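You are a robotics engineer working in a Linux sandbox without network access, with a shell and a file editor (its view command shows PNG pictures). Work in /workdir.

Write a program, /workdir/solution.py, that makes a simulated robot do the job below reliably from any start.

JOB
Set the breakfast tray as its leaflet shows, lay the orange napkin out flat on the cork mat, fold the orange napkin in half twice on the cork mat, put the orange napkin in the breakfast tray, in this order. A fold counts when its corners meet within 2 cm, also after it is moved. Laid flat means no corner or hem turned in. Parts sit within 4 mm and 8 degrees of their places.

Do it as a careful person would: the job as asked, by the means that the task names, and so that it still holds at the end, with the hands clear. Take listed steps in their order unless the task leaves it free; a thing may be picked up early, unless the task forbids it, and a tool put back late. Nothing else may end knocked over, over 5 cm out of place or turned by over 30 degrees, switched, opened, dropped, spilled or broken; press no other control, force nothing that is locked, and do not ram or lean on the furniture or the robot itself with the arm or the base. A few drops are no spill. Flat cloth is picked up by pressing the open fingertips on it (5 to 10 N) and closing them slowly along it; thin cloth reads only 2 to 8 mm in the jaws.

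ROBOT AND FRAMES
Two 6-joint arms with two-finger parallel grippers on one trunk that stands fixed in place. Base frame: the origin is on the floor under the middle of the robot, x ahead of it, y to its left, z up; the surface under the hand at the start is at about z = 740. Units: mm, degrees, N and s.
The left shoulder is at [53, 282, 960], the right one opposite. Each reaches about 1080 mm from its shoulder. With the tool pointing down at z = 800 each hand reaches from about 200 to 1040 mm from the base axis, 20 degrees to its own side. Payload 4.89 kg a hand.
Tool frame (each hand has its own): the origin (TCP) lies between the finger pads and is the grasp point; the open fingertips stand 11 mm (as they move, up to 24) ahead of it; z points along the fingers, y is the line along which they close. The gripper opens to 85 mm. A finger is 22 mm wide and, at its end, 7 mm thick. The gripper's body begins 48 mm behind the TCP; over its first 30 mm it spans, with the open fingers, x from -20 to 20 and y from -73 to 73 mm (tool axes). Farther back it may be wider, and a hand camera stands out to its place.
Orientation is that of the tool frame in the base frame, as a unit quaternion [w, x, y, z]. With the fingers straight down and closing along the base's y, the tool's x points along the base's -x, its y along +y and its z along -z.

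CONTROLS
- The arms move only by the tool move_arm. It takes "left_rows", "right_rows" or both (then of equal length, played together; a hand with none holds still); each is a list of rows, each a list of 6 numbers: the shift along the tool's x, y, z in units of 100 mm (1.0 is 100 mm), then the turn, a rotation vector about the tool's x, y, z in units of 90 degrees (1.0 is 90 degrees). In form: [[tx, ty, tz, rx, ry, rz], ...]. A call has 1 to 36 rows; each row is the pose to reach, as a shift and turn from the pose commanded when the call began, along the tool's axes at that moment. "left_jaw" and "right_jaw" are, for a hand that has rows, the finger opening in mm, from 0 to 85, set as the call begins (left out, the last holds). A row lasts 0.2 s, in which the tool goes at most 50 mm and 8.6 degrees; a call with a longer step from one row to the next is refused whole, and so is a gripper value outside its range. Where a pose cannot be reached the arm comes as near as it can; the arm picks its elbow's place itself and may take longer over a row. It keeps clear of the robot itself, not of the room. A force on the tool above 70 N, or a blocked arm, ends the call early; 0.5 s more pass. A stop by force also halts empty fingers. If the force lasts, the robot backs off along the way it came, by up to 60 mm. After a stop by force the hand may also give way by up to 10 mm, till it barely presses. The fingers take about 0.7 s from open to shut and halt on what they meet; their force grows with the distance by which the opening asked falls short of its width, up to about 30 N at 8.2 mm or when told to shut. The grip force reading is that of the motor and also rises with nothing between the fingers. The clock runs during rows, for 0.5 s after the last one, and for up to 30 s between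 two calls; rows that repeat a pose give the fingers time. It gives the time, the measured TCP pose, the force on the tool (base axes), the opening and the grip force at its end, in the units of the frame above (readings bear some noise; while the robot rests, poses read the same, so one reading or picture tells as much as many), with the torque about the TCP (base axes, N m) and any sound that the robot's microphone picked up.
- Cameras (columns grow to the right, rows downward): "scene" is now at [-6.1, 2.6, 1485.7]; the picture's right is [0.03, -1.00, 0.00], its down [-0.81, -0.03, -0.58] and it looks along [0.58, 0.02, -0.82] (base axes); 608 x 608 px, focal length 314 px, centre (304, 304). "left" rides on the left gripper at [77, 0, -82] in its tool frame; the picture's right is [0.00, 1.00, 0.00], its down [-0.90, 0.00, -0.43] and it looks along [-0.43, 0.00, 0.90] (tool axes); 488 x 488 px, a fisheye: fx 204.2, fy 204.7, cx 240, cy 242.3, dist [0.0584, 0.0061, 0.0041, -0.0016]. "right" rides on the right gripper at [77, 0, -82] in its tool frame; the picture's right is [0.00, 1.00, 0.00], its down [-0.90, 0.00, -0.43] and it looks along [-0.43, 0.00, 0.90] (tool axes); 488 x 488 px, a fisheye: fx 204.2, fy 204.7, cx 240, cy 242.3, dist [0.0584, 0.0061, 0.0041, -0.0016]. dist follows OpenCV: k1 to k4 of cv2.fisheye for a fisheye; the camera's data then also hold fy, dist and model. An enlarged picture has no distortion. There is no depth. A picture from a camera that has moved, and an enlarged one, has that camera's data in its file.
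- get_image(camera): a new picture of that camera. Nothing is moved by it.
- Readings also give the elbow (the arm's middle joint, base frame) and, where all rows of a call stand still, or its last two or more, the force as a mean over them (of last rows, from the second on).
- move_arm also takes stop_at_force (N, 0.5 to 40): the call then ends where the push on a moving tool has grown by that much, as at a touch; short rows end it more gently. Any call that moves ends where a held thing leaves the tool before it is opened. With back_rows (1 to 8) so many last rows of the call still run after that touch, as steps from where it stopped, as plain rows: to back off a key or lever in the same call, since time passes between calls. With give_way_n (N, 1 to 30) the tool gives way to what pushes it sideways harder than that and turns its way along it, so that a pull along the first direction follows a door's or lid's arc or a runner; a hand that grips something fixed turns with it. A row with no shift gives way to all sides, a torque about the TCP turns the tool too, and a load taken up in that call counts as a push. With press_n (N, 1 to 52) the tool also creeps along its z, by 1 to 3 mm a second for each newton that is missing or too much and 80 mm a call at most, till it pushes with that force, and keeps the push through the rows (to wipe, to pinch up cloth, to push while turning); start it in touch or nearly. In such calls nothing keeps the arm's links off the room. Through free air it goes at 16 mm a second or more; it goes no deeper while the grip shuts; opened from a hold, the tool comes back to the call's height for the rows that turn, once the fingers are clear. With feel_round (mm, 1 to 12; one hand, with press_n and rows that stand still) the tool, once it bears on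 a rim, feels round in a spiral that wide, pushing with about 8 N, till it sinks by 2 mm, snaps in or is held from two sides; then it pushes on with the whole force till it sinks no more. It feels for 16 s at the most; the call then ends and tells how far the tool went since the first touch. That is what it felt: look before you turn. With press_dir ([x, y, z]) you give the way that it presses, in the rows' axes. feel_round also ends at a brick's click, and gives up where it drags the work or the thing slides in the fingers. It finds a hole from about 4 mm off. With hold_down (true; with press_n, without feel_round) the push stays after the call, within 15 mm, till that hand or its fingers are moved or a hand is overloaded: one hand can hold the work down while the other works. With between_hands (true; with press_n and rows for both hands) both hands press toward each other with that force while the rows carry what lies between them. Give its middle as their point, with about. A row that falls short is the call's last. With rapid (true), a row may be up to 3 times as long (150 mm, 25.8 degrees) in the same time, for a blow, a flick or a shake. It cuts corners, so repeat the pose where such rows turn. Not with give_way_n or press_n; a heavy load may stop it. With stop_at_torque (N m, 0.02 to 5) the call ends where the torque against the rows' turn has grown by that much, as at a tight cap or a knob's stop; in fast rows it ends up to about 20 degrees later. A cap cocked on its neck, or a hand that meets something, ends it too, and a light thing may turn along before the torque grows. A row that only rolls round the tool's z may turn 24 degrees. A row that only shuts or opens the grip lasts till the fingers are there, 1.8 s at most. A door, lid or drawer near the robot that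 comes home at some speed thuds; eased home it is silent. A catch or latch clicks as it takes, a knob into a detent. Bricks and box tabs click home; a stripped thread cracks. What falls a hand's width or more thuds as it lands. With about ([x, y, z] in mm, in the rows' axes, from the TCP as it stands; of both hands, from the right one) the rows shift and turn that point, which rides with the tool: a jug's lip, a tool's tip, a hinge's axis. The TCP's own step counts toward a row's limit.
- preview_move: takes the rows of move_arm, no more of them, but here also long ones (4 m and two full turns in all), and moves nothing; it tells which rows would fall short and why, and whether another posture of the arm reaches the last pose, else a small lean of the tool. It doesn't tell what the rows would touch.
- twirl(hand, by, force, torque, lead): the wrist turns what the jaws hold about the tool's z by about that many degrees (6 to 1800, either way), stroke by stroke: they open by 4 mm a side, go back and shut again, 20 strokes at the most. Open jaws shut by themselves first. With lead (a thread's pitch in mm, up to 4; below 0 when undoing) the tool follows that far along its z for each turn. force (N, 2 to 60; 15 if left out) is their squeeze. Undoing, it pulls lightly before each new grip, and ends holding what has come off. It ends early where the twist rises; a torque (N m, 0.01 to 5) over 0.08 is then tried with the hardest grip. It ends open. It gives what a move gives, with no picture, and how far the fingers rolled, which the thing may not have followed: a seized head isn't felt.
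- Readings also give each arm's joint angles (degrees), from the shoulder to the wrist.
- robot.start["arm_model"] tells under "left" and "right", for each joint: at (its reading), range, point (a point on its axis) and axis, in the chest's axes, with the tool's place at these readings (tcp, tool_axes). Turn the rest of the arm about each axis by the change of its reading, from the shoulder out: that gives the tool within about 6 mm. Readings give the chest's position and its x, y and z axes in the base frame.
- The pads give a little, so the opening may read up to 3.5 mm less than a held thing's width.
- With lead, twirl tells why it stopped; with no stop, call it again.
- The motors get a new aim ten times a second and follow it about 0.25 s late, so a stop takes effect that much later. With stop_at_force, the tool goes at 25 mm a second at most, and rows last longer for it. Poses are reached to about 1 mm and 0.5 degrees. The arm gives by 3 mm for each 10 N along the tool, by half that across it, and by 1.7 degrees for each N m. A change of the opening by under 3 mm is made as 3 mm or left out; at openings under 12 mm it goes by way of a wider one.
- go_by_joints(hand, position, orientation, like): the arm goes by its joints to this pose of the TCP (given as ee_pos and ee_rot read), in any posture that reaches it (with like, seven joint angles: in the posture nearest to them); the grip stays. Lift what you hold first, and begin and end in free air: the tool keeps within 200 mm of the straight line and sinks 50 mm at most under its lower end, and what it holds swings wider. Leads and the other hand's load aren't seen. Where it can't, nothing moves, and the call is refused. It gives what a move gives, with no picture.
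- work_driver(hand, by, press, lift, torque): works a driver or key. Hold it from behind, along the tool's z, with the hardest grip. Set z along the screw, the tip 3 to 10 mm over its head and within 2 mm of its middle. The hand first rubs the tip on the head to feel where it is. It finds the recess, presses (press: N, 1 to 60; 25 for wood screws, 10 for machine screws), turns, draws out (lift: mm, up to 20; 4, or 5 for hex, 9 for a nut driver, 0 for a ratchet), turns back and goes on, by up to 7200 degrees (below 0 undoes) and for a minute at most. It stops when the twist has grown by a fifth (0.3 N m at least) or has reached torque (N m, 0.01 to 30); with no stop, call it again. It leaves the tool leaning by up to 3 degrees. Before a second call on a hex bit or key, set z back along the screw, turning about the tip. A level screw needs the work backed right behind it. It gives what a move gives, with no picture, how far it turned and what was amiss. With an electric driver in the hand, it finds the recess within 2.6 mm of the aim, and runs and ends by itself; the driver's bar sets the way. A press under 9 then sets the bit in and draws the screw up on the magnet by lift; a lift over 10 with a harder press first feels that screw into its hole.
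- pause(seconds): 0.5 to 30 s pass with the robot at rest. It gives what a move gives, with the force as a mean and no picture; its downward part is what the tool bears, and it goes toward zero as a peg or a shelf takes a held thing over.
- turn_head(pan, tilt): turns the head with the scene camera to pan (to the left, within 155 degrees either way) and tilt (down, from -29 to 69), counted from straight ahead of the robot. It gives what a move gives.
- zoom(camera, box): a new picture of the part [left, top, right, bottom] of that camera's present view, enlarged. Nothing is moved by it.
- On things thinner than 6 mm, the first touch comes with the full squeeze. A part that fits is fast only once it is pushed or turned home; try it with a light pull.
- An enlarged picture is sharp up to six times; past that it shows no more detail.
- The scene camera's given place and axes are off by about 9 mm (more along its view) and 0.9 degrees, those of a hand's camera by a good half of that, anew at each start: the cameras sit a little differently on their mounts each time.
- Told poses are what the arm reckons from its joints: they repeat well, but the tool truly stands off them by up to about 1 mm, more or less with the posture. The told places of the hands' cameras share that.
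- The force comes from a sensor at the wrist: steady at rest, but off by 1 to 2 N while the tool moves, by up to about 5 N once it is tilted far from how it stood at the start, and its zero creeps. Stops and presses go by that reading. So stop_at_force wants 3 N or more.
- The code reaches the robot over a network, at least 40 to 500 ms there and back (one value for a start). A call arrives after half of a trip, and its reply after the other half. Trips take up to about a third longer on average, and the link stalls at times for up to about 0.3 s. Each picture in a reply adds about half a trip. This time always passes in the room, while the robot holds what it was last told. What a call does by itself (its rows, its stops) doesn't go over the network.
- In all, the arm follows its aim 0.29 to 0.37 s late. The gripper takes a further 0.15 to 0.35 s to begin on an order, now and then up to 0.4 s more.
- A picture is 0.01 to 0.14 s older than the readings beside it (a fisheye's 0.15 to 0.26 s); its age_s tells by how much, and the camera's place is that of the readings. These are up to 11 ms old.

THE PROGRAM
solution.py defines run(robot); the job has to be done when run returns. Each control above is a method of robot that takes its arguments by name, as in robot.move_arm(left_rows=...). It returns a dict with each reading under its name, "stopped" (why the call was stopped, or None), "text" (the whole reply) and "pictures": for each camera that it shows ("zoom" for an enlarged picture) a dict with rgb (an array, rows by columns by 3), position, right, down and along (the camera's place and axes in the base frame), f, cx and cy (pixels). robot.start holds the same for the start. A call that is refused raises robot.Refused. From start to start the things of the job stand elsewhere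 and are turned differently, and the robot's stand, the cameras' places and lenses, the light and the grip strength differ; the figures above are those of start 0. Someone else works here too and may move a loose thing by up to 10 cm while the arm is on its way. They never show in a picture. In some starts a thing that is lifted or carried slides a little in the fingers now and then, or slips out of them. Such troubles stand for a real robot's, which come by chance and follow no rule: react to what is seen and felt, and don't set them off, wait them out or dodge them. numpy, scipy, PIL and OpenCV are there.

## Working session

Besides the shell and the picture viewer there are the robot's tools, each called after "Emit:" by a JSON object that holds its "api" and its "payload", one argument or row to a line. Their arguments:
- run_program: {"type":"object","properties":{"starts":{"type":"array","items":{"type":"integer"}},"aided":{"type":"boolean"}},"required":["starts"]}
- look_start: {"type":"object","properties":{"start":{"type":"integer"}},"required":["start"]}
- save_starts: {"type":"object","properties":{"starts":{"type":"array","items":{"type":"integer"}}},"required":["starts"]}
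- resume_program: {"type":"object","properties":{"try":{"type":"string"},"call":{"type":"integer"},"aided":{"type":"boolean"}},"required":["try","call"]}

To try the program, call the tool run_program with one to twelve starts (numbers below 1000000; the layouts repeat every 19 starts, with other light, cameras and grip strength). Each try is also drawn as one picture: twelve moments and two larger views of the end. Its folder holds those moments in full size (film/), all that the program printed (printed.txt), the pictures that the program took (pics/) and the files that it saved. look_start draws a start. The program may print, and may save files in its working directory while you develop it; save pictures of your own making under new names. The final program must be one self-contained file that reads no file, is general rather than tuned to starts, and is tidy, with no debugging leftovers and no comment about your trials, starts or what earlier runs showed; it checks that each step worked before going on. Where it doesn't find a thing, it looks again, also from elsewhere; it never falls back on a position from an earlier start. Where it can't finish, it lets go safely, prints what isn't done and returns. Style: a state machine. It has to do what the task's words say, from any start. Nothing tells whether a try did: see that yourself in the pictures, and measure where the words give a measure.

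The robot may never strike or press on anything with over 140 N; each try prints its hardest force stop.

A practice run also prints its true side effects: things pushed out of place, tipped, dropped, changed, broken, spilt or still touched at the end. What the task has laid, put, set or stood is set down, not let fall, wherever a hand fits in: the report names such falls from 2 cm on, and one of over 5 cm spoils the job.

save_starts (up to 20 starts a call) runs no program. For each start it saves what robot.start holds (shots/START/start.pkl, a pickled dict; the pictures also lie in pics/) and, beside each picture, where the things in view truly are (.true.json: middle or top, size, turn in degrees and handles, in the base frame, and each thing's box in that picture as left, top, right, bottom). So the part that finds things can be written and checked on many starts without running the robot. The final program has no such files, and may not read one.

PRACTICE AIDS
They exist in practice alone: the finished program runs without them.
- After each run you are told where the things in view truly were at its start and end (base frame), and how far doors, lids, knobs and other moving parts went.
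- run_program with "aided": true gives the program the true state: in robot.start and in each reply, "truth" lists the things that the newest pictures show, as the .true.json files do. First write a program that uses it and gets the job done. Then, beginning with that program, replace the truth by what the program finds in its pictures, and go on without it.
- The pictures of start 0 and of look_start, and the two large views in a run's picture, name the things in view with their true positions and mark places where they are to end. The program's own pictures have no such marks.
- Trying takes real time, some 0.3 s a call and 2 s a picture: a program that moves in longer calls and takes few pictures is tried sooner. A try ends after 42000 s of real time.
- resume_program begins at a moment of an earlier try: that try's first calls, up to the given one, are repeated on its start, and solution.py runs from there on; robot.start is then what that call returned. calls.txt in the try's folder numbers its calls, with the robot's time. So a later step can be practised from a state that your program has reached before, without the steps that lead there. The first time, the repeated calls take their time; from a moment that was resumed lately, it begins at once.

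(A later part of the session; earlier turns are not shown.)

```bash
cd /workdir; cat dev/p6_tray.py
```

```text
# ----------------------------------------------------------- state machine

STEPS = ("set the tray", "lay the napkin out flat", "fold the napkin twice", "put the napkin in the tray")
LONGEST_SECONDS = 2400.0
PARK_Z = 1120.0
HOVER_Z = 880.0
LOOKOUT = (70.0, -42.0)  # in the tray, beside the rack
# Where in the tray a fallen part is laid, which way its foot then points, and where it is stood up.
LYING_SPOT, LYING_WAY, STANDING_SPOT = (-35.0, 10.0), -75.0, (-35.0, 90.0)


class Stuck(Exception):
    """The job cannot be finished."""


class Survey:
    """States that find the mat and the tray. Each state is a method that returns the next one."""

    def __init__(self, body):
        self.body = body
        self.facing = bearing(sum(body.pose(hand).p for hand in SIDE))
        self.mat = self.tray = None
        self.attempts = Counter()
        self.steps_done = 0

    def attempt(self, what, limit):
        """Counts one more go at something, and tells how many came before."""
        if self.attempts[what] >= limit or self.body.readings["time_s"] > LONGEST_SECONDS:
            raise Stuck("could not " + what)
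        self.attempts[what] += 1
        return self.attempts[what] - 1

    def surface(self, point):
        tops = (rack_of(self.tray), TRAY_FLOOR_Z + RACK_DEPTH), (self.tray, TRAY_FLOOR_Z), (self.mat, MAT_Z)
        return at_height(point, next((z for slab, z in tops if slab.outside_by(point) < 0), TABLE_Z))

    def parking(self, hand):
        angle = self.facing + 22 * SIDE[hand]
        return Pose(at_height(shoulder(hand) + 430 * heading(angle), PARK_Z), tool_down(angle + 18 * SIDE[hand]))

    def survey(self, hand, over, yaw):
        """The wide view of one hand from above a place, with the other hand out of the way."""
        goals = {hand: camera_over(hand, over, yaw), OTHER[hand]: self.parking(OTHER[hand])}
        self.body.travel(goals, over[2], jaws=85, settle=1)
        return self.body.look(hand)

    def find_mat(self):
        tries = self.attempt("find the cork mat", 6)
        distance, turn = ((580, 16), (440, 20), (700, 12), (560, 40), (560, -10), (560, 60))[tries]
        over = at_height(distance * heading(self.facing + turn), 1080)
        self.mat = (find_slab(self.survey("left", over, self.facing), MAT_SIZE, over, self.facing)
                    or find_slab(self.body.look("scene"), MAT_SIZE, over, self.facing))
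        if self.mat is None:
            return self.find_mat
        self.facing = bearing(self.mat.point(0, -150))
        return self.find_tray

    def find_tray(self):
        tries = self.attempt("find the tray", 8)
        over = self.mat.point(-30, (-350, -500, -200, 0)[tries % 4], 1050)
        self.tray = find_slab(self.survey("right", over, self.mat.yaw), TRAY_SIZE, over, self.mat.yaw)
        return self.calibrate_cameras if self.tray else self.find_tray

    def calibrate_cameras(self):
        """Finds how the cameras sit on their mounts, from the tray's and the mat's edges."""
        body, mat = self.body, self.mat
        pictures = [("right", body.zoom("right", circle(self.tray.centre, 235)).picture)]
        body.travel({"left": camera_over("left", mat.point(-60, 100, 1060), mat.yaw)}, 1060, jaws=85, settle=2)
        pictures.append(("left", body.zoom("left", Slab((420, 420, 0), *mat.place).vertices()).picture))
        for turn, z in ((-75, 910), (0, 870), (85, 910)):
            spots = {hand: mat.point(-160, 160 * side) for hand, side in SIDE.items()}
            body.travel({hand: camera_over(hand, at_height(spots[hand], z), mat.yaw + turn) for hand in SIDE},
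                        z, jaws=85, settle=2)
            pictures += [(hand, body.zoom(hand, circle(spots[hand], 110)).picture) for hand in SIDE]
        errors, self.mat, self.tray, seen = calibrate(pictures, mat, self.tray)
        body.errors.update(errors)
        return self.choose_part if seen > 0.6 else self.find_mat


class TraySetting(Survey):
    """States that stand the parts in the tray's rack, with the right hand."""

    def __init__(self, body):
        super().__init__(body)
        self.waiting = list(PARTS)
        self.things, self.suspects = [], []
        self.target = self.width = self.source = self.grip = self.fallen = None

    @property
    def part(self):
        return self.waiting[0]

    def loose(self, kind):
        return [thing.foot for thing in self.things if thing.kind == kind]

    def note(self, seen):
        """Updates where the things stand that are not in the rack yet."""
        seats = [seat_of(part, self.tray) for part in PARTS if part not in self.waiting]
        for thing in seen:
            if all(norm(level(thing.foot - seat)) > 20 for seat in seats):
                self.forget(thing.foot)
                if thing.kind != "pot":
                    self.things = [old for old in self.things if old.kind != thing.kind]
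                self.things.append(thing)

    def forget(self, place):
        self.things = [thing for thing in self.things if norm(level(thing.foot - place)) > 22]

    def missing(self):
        wanted = Counter(part.kind for part in self.waiting)
        return [kind for kind in wanted if len(self.loose(kind)) != wanted[kind]]

    def choose_part(self):
        if not self.waiting:
            return self.find_napkin
        if self.part.kind in self.missing():
            return self.look_at_suspect if self.suspects else self.search_parts
        feet, self.suspects = self.loose(self.part.kind), []
        self.target = feet[0]
        return self.tell_salt if len(feet) > 1 else self.pick_part

    def search_parts(self):
        """Looks over the tray's surroundings, tile by tile, till everything still needed is found."""
        tries = self.attempt("find the " + self.part.name, 9)
        ahead, left, z = ((-70, 0, 1020), (-150, -80, 980), (-120, 150, 980))[tries % 3]
        self.body.travel({"right": camera_over("right", self.tray.point(ahead, left, z), self.tray.yaw)},
                         HOVER_Z, jaws=85, settle=2)
        self.things, tiles = [], []
        for tile in ((-180, 130), (-180, -40), (-180, -210), (-30, -240), (-150, 280), (-30, -70), (-30, 100),
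                     (0, 270), (120, -240)):
            centre = self.tray.point(*tile)
            tiles.append((self.body.zoom("right", circle(centre + 40 * UP, 115)), centre))
            self.note(find_things(*tiles[-1], 150))
            if not self.missing():
                break
        if self.part.kind in self.missing():
            self.suspects = self.likely_places(tiles)
        return self.choose_part

    def tell_salt(self):
        """Looks at both pots from the side; the paler one holds the salt."""
        self.attempt("tell the salt from the pepper", 8)
        shades = []
        for foot in self.loose("pot"):
            others = [thing.foot for thing in self.things if thing.foot is not foot]

            def free_view(turn):
                line = foot + np.outer((30, 50, 70), heading(self.tray.yaw + turn))
                return min(45, *(norm((line - other)[:, :2]).min() for other in others))

            side = max((-60, 60, -90, 90, -30, 30), key=free_view)
            eye = at_height(foot + 190 * heading(self.tray.yaw + side), HOVER_Z)
            self.body.travel({"right": camera_over("right", eye, self.tray.yaw - 45 * np.sign(side))},
                             HOVER_Z, jaws=85, settle=1)
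            shades.append(paleness(self.body.zoom("right", circle(foot + 25 * UP, 60)), foot))
        self.target = self.loose("pot")[int(np.argmax(shades))]
        return self.pick_part if max(shades) > 1.5 * min(shades) else self.search_parts

    def sight(self, pose, jaws):
        """Goes to the pose and gives (view, the target's mark as seen), or None if it has gone."""
        self.body.travel({"right": pose}, pose.p[2], jaws=jaws, settle=2)
        view = self.body.zoom("right", circle(self.target + 40 * UP, 75))
        seen = find_things(view, self.target, 110)
        foot = nearest(seen, self.part.kind, self.target, 18)
        self.forget(self.target)
        self.note(seen)
        self.suspects = [self.target] if foot is None else []
        return None if foot is None else (view, foot + SHAPES[self.part.kind].mark * UP)

    def standing(self):
        return self.things + [Thing(part.kind, seat_of(part, self.tray)) for part in PARTS
                              if part not in self.waiting and part.hole != self.part.hole]

    def others(self):
        """The things that the part in work has to keep clear of."""
        return [thing for thing in self.standing() if norm(level(thing.foot - self.target)) > 22]

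    def grip_pose(self, foot, yaw, tilt):
        turn = tool_down(yaw, tilt)
        pads = foot + (self.part.tips + 12) * UP
        return Pose(pads - (tip_length(2 * SHAPES[self.part.kind].radius) - 12) * turn[:, 2], turn)

    def held_at(self, foot):
        """The pose that has the held part upright, with its foot at this place."""
        return Pose(foot + self.grip.p, self.grip.R)

    def choose_grip(self, opening):
        """The heading and tilt at which the hand reaches the target with most room for its fingers."""
        def merit(grip):
            yaw, tilt = grip
            return (min(finger_room(self.target, yaw, opening, self.others(), self.tray), 12)
                    + 100 * all(reaches("right", self.grip_pose(self.target + z * UP, *grip)) for z in (0, 72))
                    - 0.01 * abs(yaw - self.tray.yaw) + 0.1 * tilt)

        return max(itertools.product(self.tray.yaw + np.arange(-90, 91, 10), range(0, -29, -4)), key=merit)

    def lower(self, pose, speed):
        """Feels its way down to the pose; tells whether it got there."""
        return any(self.body.move({"right": [pose]}, speed, stop_at_force=5)
                   and self.body.pose("right").p[2] < pose.p[2] + 3 for _ in range(2))

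    def pick_part(self):
        tries = self.attempt("pick up the " + self.part.name, 12)
        body, shape = self.body, SHAPES[self.part.kind]
        opening = 2 * shape.radius + 14
        first = self.sight(camera_over("right", at_height(self.target, HOVER_Z), self.tray.yaw), 85)
        if first is None:
            return self.choose_part
        self.target = first[1] - shape.mark * UP
        if tries >= 2 and rack_of(self.tray).outside_by(self.target) < shape.radius + 10:
            self.fallen = Fallen(1.0, self.surface(self.target) + shape.radius * UP, self.tray.yaw)
            return self.lay_out
        yaw, tilt = self.choose_grip(opening)
        second = self.sight(self.grip_pose(self.target + 72 * UP, yaw, tilt), opening)
        if second is None:
            return self.choose_part
        foot = triangulate([first, second]) - shape.mark * UP
        if not -4 < foot[2] - TABLE_Z < 32 or norm(level(foot - self.target)) > 6:
            return self.choose_part
        self.source, self.grip = self.grip_pose(foot, yaw, tilt), self.grip_pose(np.zeros(3), self.tray.yaw, tilt)
        return self.carry_part if self.grasp() else self.start_over

    def clamp(self, width, leeway):
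        """Grips the part, an egg gently; notes the jaws' opening if they have found about this width."""
        jaws = width - (5 if self.part.kind == "egg" else 10)
        self.body.stay(["right"], jaws=jaws)
        if max(jaws + 1.5, width - leeway) < self.body.opening("right") < width + leeway:
            self.width = self.body.opening("right")

    def grasp(self):
        """Comes down on the part and grips it; tells whether it has got it."""
        if self.body.move({"right": [above(self.source, 40)]}) and self.lower(self.source, 20):
            self.clamp(2 * SHAPES[self.part.kind].radius, 3.5)
        if self.holding():
            self.forget(self.target)
        return self.holding()

    def holding(self):
        return self.width is not None and self.body.opening("right") > self.width - 2.5

    def let_go(self):
        self.body.stay(["right"], jaws=max(self.width or 0, 2 * SHAPES[self.part.kind].radius) + 14)
        self.width = None
        self.body.move({"right": [self.body.raised("right", HOVER_Z)]}, speed=120, settle=1)

    def start_over(self):
        """Puts a part that is still in the hand back where it stood, and looks anew."""
        if self.holding():
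            self.body.travel({"right": above(self.source, 25)}, HOVER_Z)
            self.lower(self.source, 12)
        self.let_go()
        return self.search_parts

    def convey(self, start, end):
        """Carries the part low over the rim, round the rack and the other things; tells whether it got there."""
        others, radius = self.others(), SHAPES[self.part.kind].radius

        def through(via):
            return np.vstack([np.linspace(a, b, int(norm(b - a) / 20) + 2) for a, b in ((start, via), (via, end))])

        def gap(via):
            return room(through(via), others) - radius

        def cost(via):
            over_rack = np.sum(rack_of(self.tray).outside_by(through(via)) < radius + 8)
            return np.hypot(norm(via - start), norm(via - end)) + 30 * (over_rack - min(gap(via), 15))

        via = min(Plan((start + end) / 2, 180, 30).points.reshape(-1, 3), key=cost)
        feet = through(via)
        from_rim = np.abs(self.tray.outside_by(feet) + 3) - radius
        feet[:, 2] = np.maximum(end[2], TABLE_Z + (np.interp(from_rim, (20, 45), (38, 21)) if gap(via) > 8 else 95))
        now = self.body.pose("right")
        way = [Pose(pose.p, between(now, pose, min(k / 12, 1)).R) for k, pose in enumerate(map(self.held_at, feet))]
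        return (self.body.move({"right": [self.body.raised("right", way[0].p[2])]}, 50) and self.holding()
                and self.body.move({"right": [*way[1:], self.held_at(end)]}, 150, settle=2) and self.holding())

    def carry_part(self):
        """Stops beside the rack for a fresh look at the tray, then brings the part over its place."""
        lookout = self.tray.point(*LOOKOUT, TABLE_Z + 21)
        if not self.convey(self.target, lookout):
            return self.start_over
        rack = np.array([self.tray.point(a, b, TRAY_RIM_Z) for a in (-130, 130) for b in (-180, 20)])
        tray, seen = refine_slab(self.body.zoom("right", rack), self.tray)
        if seen < 0.2:
            self.start_over()
            return self.find_tray
        self.tray = tray
        return self.check_grip if self.convey(lookout, seat_of(self.part, tray) + 30 * UP) else self.start_over

    def seen_at(self, foot, leeway):
        return stands_at(self.body.zoom("right", circle(foot + 40 * UP, 45)), self.part.kind, foot, leeway)

    def check_grip(self):
        """Looks whether the part has slid in the fingers; if it keeps looking so, touch alone decides."""
        task = "keep hold of the " + self.part.name
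        if self.attempts[task] >= 3 or self.seen_at(self.body.pose("right").p - self.grip.p, 5):
            return self.seat_part
        self.attempt(task, 3)
        return self.set_aside

    def set_aside(self):
        """Stands the part on the tray's floor, to be picked up afresh."""
        spot, clear = self.tray.point(*LOOKOUT, TRAY_FLOOR_Z), self.held_at(seat_of(self.part, self.tray) + 38 * UP)
        self.body.travel({"right": self.held_at(spot + 22 * UP)}, clear.p[2], speed=100)
        if not self.holding():
            return self.start_over
        self.lower(self.held_at(spot - 3 * UP), 10)
        self.let_go()
        self.suspects = [spot]
        return self.choose_part

    def enters_hole(self, seat):
        """Steps the part down into the hole's mouth; tells whether it went in without meeting the rim."""
        body = self.body
        body.move({"right": [self.held_at(seat + (RACK_DEPTH + 4) * UP)]}, speed=40, settle=4)
        free = body.force("right")[2]
        for _ in range(5):
            body.nudge({"right": -1.5 * UP})
            if body.force("right")[2] > free + 2.8:
                return False
        return True

    def seat_part(self):
        seat = seat_of(self.part, self.tray)
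        for place in (seat, *circle(seat, 1.5, 6)[[0, 2, 4, 1, 3, 5]]):
            if self.part.kind == "egg" or self.enters_hole(place):
                self.lower(self.held_at(place), 10)
                if self.body.pose("right").p[2] < self.held_at(place).p[2] + (10 if self.part.kind == "egg" else 5.5):
                    self.let_go()
                    return self.check_part
            self.body.nudge({"right": 7 * UP})
        return self.set_aside

    def check_part(self):
        seat, task = seat_of(self.part, self.tray), "seat the " + self.part.name
        if self.seen_at(seat, (6.0 if self.part.kind == "egg" else 3.5) + 1.5 * min(self.attempts[task], 2)):
            self.waiting.pop(0)
            return self.choose_part
        tries, self.source = self.attempt(task, 6), self.held_at(seat + 3 * UP)
        if not self.grasp():
            return self.start_over
        return self.set_aside if tries % 2 else self.seat_part


class PartRighting(TraySetting):
    """States that stand a fallen part up again in the tray, from where it is picked up like any other."""

    def __init__(self, body):
        super().__init__(body)
        self.top_view = None

    def plausible(self, fallen):
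        """Whether a match may be the part; the longer the search, the less it need look like it."""
        match, middle, _ = fallen
        least = np.interp(self.attempts["find the " + self.part.name], (2, 7), (0.8, 0.6))
        return (match > least + 0.06 * (rack_of(self.tray).outside_by(middle) < 0)
                and self.mat.local(middle)[0] > TABLE_FRONT and room(middle[None], self.standing()) > 10)

    def likely_places(self, tiles):
        """The few places in the views [(view, middle)] that look most like the part lying on its side."""
        matches = (fallen for view, centre in tiles for fallen in find_fallen(view, self.part.kind, centre, 125))
        places = []
        for fallen in sorted(filter(self.plausible, matches), key=lambda fallen: -fallen.match):
            if all(norm(fallen.middle - place) > 28 for place in places):
                places.append(fallen.middle)
        return places[:4]

    def look_at_suspect(self):
        body, place = self.body, self.surface(self.suspects.pop(0))
        body.travel({"right": camera_over("right", at_height(place, HOVER_Z), self.tray.yaw)},
                    HOVER_Z, jaws=85, settle=2)
        self.top_view = body.zoom("right", circle(place + 25 * UP, 65))
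        self.note(find_things(self.top_view, place, 70))
        if self.part.kind not in self.missing():
            return self.check_egg if self.part.kind == "egg" else self.choose_part
        self.fallen = _, middle, way = find_fallen(self.top_view, self.part.kind, place, 25, 0.5)[0]
        if not self.plausible(self.fallen):
            return self.choose_part
        in_place = norm(self.tray.local(middle) - LYING_SPOT) < 35
        return self.stand_up if in_place and abs(wrap(way - self.tray.yaw - LYING_WAY)) < 25 else self.lay_out

    def astride(self, middle, yaw, tilt, width):
        """The pose that has the fingers on both sides of the part's middle."""
        turn = tool_down(yaw, tilt)
        return Pose(middle - (tip_length(width) - SHAPES[self.part.kind].radius / 2) * turn[:, 2], turn)

    def transfer(self, source, goal, width, lift):
        """Grips the part at one pose and sets it down at another; then it is to be looked at again."""
        body = self.body
        if body.travel({"right": above(source, 50)}, HOVER_Z, jaws=width + 12, settle=1):
            self.lower(source, 20)
        if norm(body.pose("right").p - source.p) < 15:
            self.clamp(width, 9)
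        if self.holding():
            body.travel({"right": above(goal, 20)}, source.p[2] + lift, speed=100)
        if self.holding():
            self.lower(body.shifted("right", (goal.p[2] - 4 - body.pose("right").p[2]) * UP), 10)
        self.forget(source.p)
        self.suspects = [body.fingertips("right")]
        self.let_go()
        return self.choose_part

    def lay_out(self):
        """Takes the part by its sides or by its ends, and lays it in the open, ready to be stood up."""
        tries = self.attempt("lay out the fallen " + self.part.name, 8)
        shape, (_, middle, way) = SHAPES[self.part.kind], self.fallen
        spot = self.tray.point(*LYING_SPOT, TRAY_FLOOR_Z + shape.radius)

        def plan(turn):
            width = shape.height if turn % 180 else 2 * shape.radius
            return (self.astride(middle, way + turn, 0, width),
                    self.astride(spot, self.tray.yaw + LYING_WAY + turn, 0, width), width)

        def merit(turn):
            *poses, width = plan(turn)
            return (min(finger_room(middle, way + turn, width + 12, self.standing(), self.tray), 12)
                    + 100 * all(reaches("right", pose) for pose in poses) + 3 * (turn % 180 == 90 * (tries % 2)))

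        return self.transfer(*plan(max((0, 180, 90, 270), key=merit)), 75)

    def swing_upright(self, middle, way, pitch):
        """Grips the part with the fingers slanted toward its foot, and turns that foot down."""
        self.attempt("stand up the fallen " + self.part.name, 8)
        shape, tilt = SHAPES[self.part.kind], 30 + pitch / 2
        width, spot = 2 * shape.radius, self.tray.point(*STANDING_SPOT, TRAY_FLOOR_Z + shape.height / 2)
        return self.transfer(self.astride(middle, way, tilt, width),
                             self.astride(spot, self.tray.yaw + LYING_WAY, tilt - 90 - pitch, width), width, 40)

    def measure_egg(self, middle, way, pitch):
        """Looks at the egg from the side as well, since it rests at many angles."""
        eye = at_height(middle - 190 * heading(way + 90), HOVER_Z - 20)
        self.body.travel({"right": camera_over("right", eye, way + 90)}, HOVER_Z - 20, settle=2)
        return fit_egg([self.top_view, self.body.zoom("right", circle(middle, 45))], middle, way, pitch)

    def stand_up(self):
        lie = self.fallen.middle, self.fallen.way, SHAPES[self.part.kind].pitch
        return self.swing_upright(*(self.measure_egg(*lie) if self.part.kind == "egg" else lie))

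    def check_egg(self):
        middle = self.surface(self.loose("egg")[0]) + SHAPES["egg"].mark * UP
        middle, way, pitch = self.measure_egg(middle, self.tray.yaw + LYING_WAY, -90)
        return self.choose_part if pitch < -81 else self.swing_upright(middle, way, pitch)
```

```bash
cd /workdir; sed -n 1,330p dev/p7_napkin.py
```

```text
PINCH_OPENING = 52.0
PINCH_FORCE = 7.0

# depth: how far inside the cloth's outline the middle of the open fingers comes down.
# tilt: if the outer finger is tilted down beside the cloth, it sweeps all layers up against the inner one.
Pinch = namedtuple("Pinch", "opening depth tilt")
ON_TOP = Pinch(42.0, 0.0, 0.0)
WIDER = Pinch(54.0, 0.0, 0.0)
TWO_LAYERS = Pinch(42.0, 16.5, 1.5)
FOUR_LAYERS = Pinch(36.0, 14.0, 4.0)

RIDGE = 16.0
EDGE_INSET = 8.0
CORNER_CLEARANCE = 65.0
LONGEST_HANG = 1.18 * NAPKIN_SIDE
RIGHTMOST = -165.0
JUT = 19.0
# How much a curl matters at the near right, far right, far left and near left corner, once folded.
CURL_WEIGHTS = (1.0, 0.3, 0.1, 0.3)
# The lower fingertip's way under the jutting end: (ahead of the table's edge, above the table's top).
SCOOP = ((-30, 30), (-30, -30), (-3, -30), (-3, -30), (-3, -14), (-6, 0), (-6, 7))
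SCOOP_GAPE = 42.0
# The second fold's way: (share of the span, height per span, share of the hand's first slant).
PAGE_TURN = ((0.03, 0.1, 1), (0.2, 0.29, 0.8), (0.5, 0.38, 0), (0.8, 0.23, -0.7), (0.95, 0.07, -0.7), (1, 0, -0.7))


def beside(edge, inset=EDGE_INSET):
    """The place, just inside an edge, for a pinch that closes along that edge."""
    return Corner(edge.tip + inset * heading(edge.inward), edge.inward + 90)


def turned_to(yaw, closing):
    """The hand's heading nearest to `yaw` at which its fingers close along the bearing `closing`."""
    return yaw + wrap(closing - 90.0 - yaw, 180.0)


def poised(hand, hold, opening, height):
    """The pose that has both fingertips at the same height above a hold."""
    down = leaning(hand, hold, opening, level_tips=True)
    return within_reach(hand, Pose(down.p + 11 * abs(down.R[2, 0]) * UP - height * down.R[:, 2], down.R))


def pinchable(hand, hold, opening, inside):
    """The hold, or the least turned one a little further `inside`, that level fingertips reach; or None."""
    for turn in sorted(range(-90, 91, 10), key=abs):
        option = Hold(hold.tip + opening / 2 * abs(np.sin(np.radians(turn))) * inside, hold.yaw + turn)
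        pose = poised(hand, option, opening, 0)
        if norm(level(pose.p + tip_length(opening) * pose.R[:, 2] - option.tip)) < 3:
            return option
    return None


class ClothHandling(PartRighting):
    """The moves by which the hands watch, pinch, carry and lay the napkin."""

    def __init__(self, body):
        super().__init__(body)
        self.holds = {}

    def effort(self, tips):
        """How awkward it is to have the fingertips at {hand: place}."""
        cost = sum(strain(hand, tip) ** 2 / 50 + 0.01 * norm(tip - shoulder(hand)) for hand, tip in tips.items())
        if len(tips) == 2:
            outward = bearing(sum(unit(tip - shoulder(hand)) for hand, tip in tips.items()))
            cost += 4 * (wrap(bearing(tips["left"] - tips["right"]) - outward - 90) / 45) ** 8
        return cost

    def share_out(self, items, place=lambda item: item):
        """Gives one or two items to the hands that reach their places best."""
        options = [dict(zip(hands, items)) for hands in itertools.permutations(SIDE, len(items))]
        return min(options, key=lambda option: self.effort({hand: place(option[hand]) for hand in option}))

    def best_hand(self, *places):
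        return min((hand for hand in SIDE if hand not in self.holds),
                   key=lambda hand: sum(self.effort({hand: place}) for place in places))

    def approach(self, goals, jaws):
        """Brings hands to their goals, once an idle hand is out of their way."""
        idle = {hand: self.parking(hand) for hand in SIDE if hand not in goals and hand not in self.holds}
        goals = {**idle, **goals}

        def one_by_one():
            return all([self.body.travel({hand: goal}, HOVER_Z, settle=2) for hand, goal in goals.items()])

        return self.body.travel(goals, HOVER_Z, jaws=jaws, settle=2) or one_by_one() or one_by_one()

    def watch(self, around, half):
        """The napkin as a free hand sees it from above, or None."""
        hand = self.best_hand(around)
        eye = around + sum(60 * unit(around - hold.tip) for hold in self.holds.values())
        self.approach({hand: camera_over(hand, at_height(eye, TABLE_Z + 1.2 * half), bearing(eye - shoulder(hand)))}, 85)
        return find_cloth(self.body.zoom(hand, circle(around, half)), around, 1.3 * half)

    def off_rim(self, hold, opening, inside):
        """The hold, moved `inside` till neither finger comes down on the tray's rim."""
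        fingers = np.outer((-1, 1), (opening / 2 + 4) * heading(hold.yaw + 90))
        tips = (hold.tip + shift * inside for shift in range(0, 46, 3))
        tip = next((tip for tip in tips if np.abs(self.tray.outside_by(tip + fingers) + 3).min() > 18), hold.tip)
        return hold._replace(tip=self.surface(tip))

    def pinch(self, corners, kind=ON_TOP, yaw=None):
        """Pinches the cloth at {hand: corner}; tells whether every hand has got it."""
        body, opening = self.body, kind.opening
        sweep = opening / 2 if kind.tilt else 0.0

        def hold(hand):
            corner = corners[hand]
            easy = bearing(corner.tip - shoulder(hand))
            partner = {**self.holds, **corners}.get(OTHER[hand])
            if partner:
                camera_away = 0.7 if norm(partner.tip - corner.tip) < 180 else 0.3 * (len(corners) - 1)
                easy += camera_away * wrap(bearing(partner.tip - corner.tip) - easy)
            tip, inside = corner.tip + (kind.depth + sweep) * heading(corner.inward), heading(corner.inward - 90)
            wanted = Hold(tip, turned_to(easy if yaw is None else yaw, corner.inward))
            return pinchable(hand, self.off_rim(wanted, opening, inside), opening, inside)

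        def pose(hand, height):
            (place, turn), inward = poised(hand, holds[hand], opening, height), corners[hand].inward
            outer_finger_down = spin(heading(inward - 90), kind.tilt)
            return Pose(place - sweep * heading(inward), outer_finger_down @ turn)

        holds = {hand: hold(hand) for hand in corners}
        if not (all(holds.values()) and self.approach({hand: pose(hand, 45) for hand in corners}, opening)
                and body.move({hand: [pose(hand, 5)] for hand in corners}, speed=120)):
            return False
        body.stay(corners, 3, press_n=PINCH_FORCE)
        step = {hand: sweep / 3 * heading(corner.inward) for hand, corner in corners.items()}
        for share in (2 / 3, 1 / 3) if sweep else (1 / 3,):
            body.nudge(step, 3, share * opening, press_n=PINCH_FORCE)
        body.nudge(step, 3, 0)
        body.nudge(dict.fromkeys(corners, 14 * UP), 4)
        self.holds.update(holds)
        return self.gripping()

    def seize(self, corners):
        """Pinches, and pinches more widely with a hand that has come up empty."""
        for kind in (ON_TOP, WIDER):
            if self.pinch(corners, kind):
                return True
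            self.release([hand for hand in corners if self.body.opening(hand) <= 0.4])
            corners = {hand: corner for hand, corner in corners.items() if hand not in self.holds}
            if not corners:
                break
        return False

    def press_corner(self, tip, inward, clearance):
        """Strokes outward over a corner, at a clearance from the mat, and presses it down."""
        opening, inside = 30.0, heading(inward)
        for hand in sorted(SIDE, key=lambda hand: self.effort({hand: tip})):
            yaw = turned_to(bearing(tip - shoulder(hand)), inward)
            hold = pinchable(hand, Hold(self.surface(tip + 27 * inside), yaw), opening, inside)
            if hold:
                ready, *stroke = (poised(hand, hold._replace(tip=hold.tip + back * inside), opening, clearance + up)
                                  for back, up in ((48, 45), (42, 12), (22, 2), (0, 0)))
                if self.approach({hand: ready}, opening) and self.body.move({hand: stroke}, 60):
                    self.body.stay([hand], 6, press_n=5)
                    self.body.nudge({hand: 30 * UP}, 3)
                return

    def gripping(self):
        return all(self.body.opening(hand) > 0.4 for hand in self.holds)

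    def carry(self, stages, speed=200.0):
        """Takes the holding hands through [{hand: hold}]; tells whether they still have the cloth."""
        paths = {hand: [] for hand in self.holds}
        for stage in stages:
            count = 1 + int(max(max(norm(stage[hand].tip - hold.tip) / (speed * ROW_SECONDS),
                                    norm(np.subtract(stage[hand][1:], hold[1:])) / ROW_TURN)
                                for hand, hold in self.holds.items()))
            for hand, hold in self.holds.items():
                steps = zip(*(np.linspace(now, then, count + 1) for now, then in zip(hold, stage[hand])))
                paths[hand] += [leaning(hand, Hold(*step)) for step in steps][1:]
            self.holds = dict(stage)
        for _ in range(3):
            if self.body.move(paths, speed=245):
                return self.gripping()
            if not (self.body.felt_slip() and self.gripping()):
                break
            done = np.argmin(sum(norm([pose.p - self.body.pose(hand).p for pose in paths[hand]]) for hand in paths))
            paths = {hand: path[done:] for hand, path in paths.items()}
        return False

    def lifted(self, height):
        return {hand: hold._replace(tip=at_height(hold.tip, MAT_Z + height)) for hand, hold in self.holds.items()}

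    def release(self, hands=SIDE):
        """Opens hands and lifts them off; the last ones to carry the cloth set it down first."""
        body = self.body
        hands = [hand for hand in hands if self.holds.pop(hand, None)]
        drops = {hand: MAT_Z + 50 - body.pose(hand).p[2] for hand in hands if body.opening(hand) > 0.4}
        if not self.holds and any(drop < -10 for drop in drops.values()):
            body.move({hand: [within_reach(hand, body.shifted(hand, drop * UP))] for hand, drop in drops.items()}, 150)
        if hands:
            body.stay(hands, 2, jaws=PINCH_OPENING)
            body.move({hand: [body.raised(hand, HOVER_Z - 50)] for hand in hands}, speed=100)

    def abreast(self, middle, way, width):
        """The places of the holding hands on either side of `middle`, across the bearing `way`."""
        if len(self.holds) == 1:
            return dict.fromkeys(self.holds, middle)
        return self.share_out([middle + side * width / 2 * heading(way + 90.0) for side in (-1, 1)])

    def lay_effort(self, tail, way, width, length, drag):
        ends = self.abreast(tail + length * heading(way), way, width)
        starts = {hand: tip + (length + 15) * UP - (length + drag) * heading(way) for hand, tip in ends.items()}
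        local = self.mat.local(np.array([*ends.values(), *starts.values()]))
        astray = np.maximum(np.maximum((-195, RIGHTMOST) - local, local - (210, 400)), 0)
        return self.effort(ends) + self.effort(starts) / 2 + np.sum(astray ** 2) / 10

    def plan_lay(self, width, length, drag, worker, turns):
        """Where to leave the cloth's tail for the worker hand, and which way to draw it."""
        def cost(option):
            tail, way = option
            ends = self.abreast(tail + length * heading(way), way, width)
            tails = tail + np.outer((-30, 110), heading(way))
            widest = self.mat.local(tail + 0.5 * length * heading(way))
            return (self.lay_effort(tail, way, width, length, drag)
                    + 3 * self.effort({**ends, worker: (tail + ends.get(worker, tail)) / 2})
                    + 0.05 * norm(tail - self.mat.centre)
                    + 5 * np.maximum(self.mat.outside_by(tails), 0).sum() + np.sum(np.minimum(widest + 50, 0) ** 2) / 5)

        spots = itertools.product(range(-120, 151, 30), repeat=2)
        return min(((self.mat.point(*spot, MAT_Z), self.mat.yaw + turn)
                    for spot in spots for turn in turns), key=cost)

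    def tauten(self):
        """Draws the hands apart till they feel the cloth between them; tells how much width that gained."""
        apart = unit(self.holds["left"].tip - self.holds["right"].tip)

        def wider(by):
            return {hand: hold._replace(tip=hold.tip + by / 2 * SIDE[hand] * apart) for hand, hold in self.holds.items()}

        def span():
            return (self.body.fingertips("left") - self.body.fingertips("right")) @ apart

        before = span()
        self.body.move({hand: [leaning(hand, hold)] for hand, hold in wider(130).items()}, speed=10, stop_at_force=3.5)
        gain = span() - before - 5
        self.holds = wider(gain)
        return gain

    def lay(self, tail, way, width, length, drag, slack=False, flap=0.0, sides=None):
        """Lets the held cloth hang free, then draws it along `way` while lowering it.

        A flap that hangs in front of the hands is kept off the table till the end.
        `sides` may tell in which direction from the middle each hand is to be.
        """
        def stages(*path):
            return [{hand: self.holds[hand]._replace(tip=tail + ahead * heading(way) + width / 2 * side + height * UP,
                                                     yaw=yaws[hand])
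                     for hand, side in sides.items()} for ahead, height in path]

        head = tail + length * heading(way)
        sides = sides or {hand: unit(tip - head) for hand, tip in self.abreast(head, way, width).items()}
        if len(sides) == 1:
            yaws = {hand: turned_to(bearing(head - shoulder(hand)), way) for hand in sides}
        else:
            turn = wrap(bearing(sides["left"]) - bearing(self.holds["left"].tip - self.holds["right"].tip))
            yaws = {hand: hold.yaw + turn for hand, hold in self.holds.items()}
        hanging, touching = (-drag, length + 20), (55 - drag, length - 25)
        if not (self.carry([self.lifted(0.7 * length)]) and self.carry(stages(hanging) * 5)):
            return False
        if slack:
            width += self.tauten()
            rightmost = self.mat.local(head + width / 2 * sides["right"])[1]
            tail = tail + max(RIGHTMOST - rightmost, 0) * self.mat.left
        return (self.carry(stages(hanging, hanging, touching, (length + 35 - drag, 25 + flap)), 130)
                and self.carry(stages((length - 15, 15 + flap), (length, 6), (length, 6)), 80))


class NapkinSpreading(ClothHandling):
    """States that lay the napkin out flat on the mat. They pinch clear of its corners, which would stay creased."""

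    def __init__(self, body):
        super().__init__(body)
        self.cloth = self.expected = self.tail = self.length = None
        self.worker, self.spreadings = "right", 0
        self.just_spread, self.gaps = False, []

    def find_napkin(self):
        tries = self.attempt("find the napkin", 8)
        self.steps_done = 1
        self.release()
        cloth = self.watch(self.mat.point(0, (280, 0, -300, 450)[tries % 4], MAT_Z), 300)
        if cloth is None:
            return self.find_napkin
        self.expected = cloth.centre
        return self.inspect_napkin

    def near_sides(self):
        return self.cloth.sides_by_hem(self.mat.yaw + 180, CORNER_CLEARANCE)

    def inspect_napkin(self):
        self.attempt("lay the napkin out flat", 30)
        self.steps_done = 1
        self.release()
        self.cloth = cloth = self.watch(self.expected, 250)
        if cloth is None:
            return self.find_napkin
        self.expected, moved = cloth.centre, norm(cloth.centre - self.expected)
        if moved > 80:
            return self.inspect_napkin
        whole = (NAPKIN_SIDE - 15, NAPKIN_SIDE + 15)
        if cloth.measures(whole, whole, 45):
            return self.inspect_corners if self.mat.outside_by(cloth.outline).max() < -3 else self.slide_back
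        spread_in_vain, self.just_spread = self.just_spread, False
        if self.near_sides():
            return self.turn_over if spread_in_vain else self.take_sides
        if cloth.area < 0.35 * NAPKIN_SIDE ** 2 or not cloth.corners():
            return self.take_heap
        self.tail = min(cloth.corners(), key=lambda tail: 2 * abs(tail.angle - 90) - norm(tail.tip - cloth.centre))
        return self.take_edge

    def corner_gap(self, tip):
        """How far the cloth falls short of a corner. It is seen from outside, so that a raised tip counts too."""
        hand = "left" if (tip - self.cloth.centre) @ self.mat.left > 0 else "right"
        outside = SIDE[hand] * self.mat.left
        self.approach({hand: camera_over(hand, at_height(tip + 200 * outside, HOVER_Z - 20), bearing(-outside))}, 85)
        return (find_cloth(self.body.zoom(hand, circle(tip, 85)), tip, 55) or self.cloth).gap_to(tip)

    def inspect_corners(self):
        """Presses curled corners down while that helps; one that stays blunt is tucked under."""
        cloth, before = self.cloth, max(self.gaps, default=np.inf)
        tips = [cloth.corner_facing(heading(self.mat.yaw + turn)) for turn in (-135, -45, 45, 135)]
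        self.gaps = [self.corner_gap(tip) for tip in tips]
        curled = [tip for tip, gap in zip(tips, self.gaps) if gap > 14 or cloth.is_blunt(tip)]
        if curled and max(self.gaps) < before - 3:
            for tip in curled:
                self.press_corner(tip, bearing(cloth.centre - tip), 3)
```

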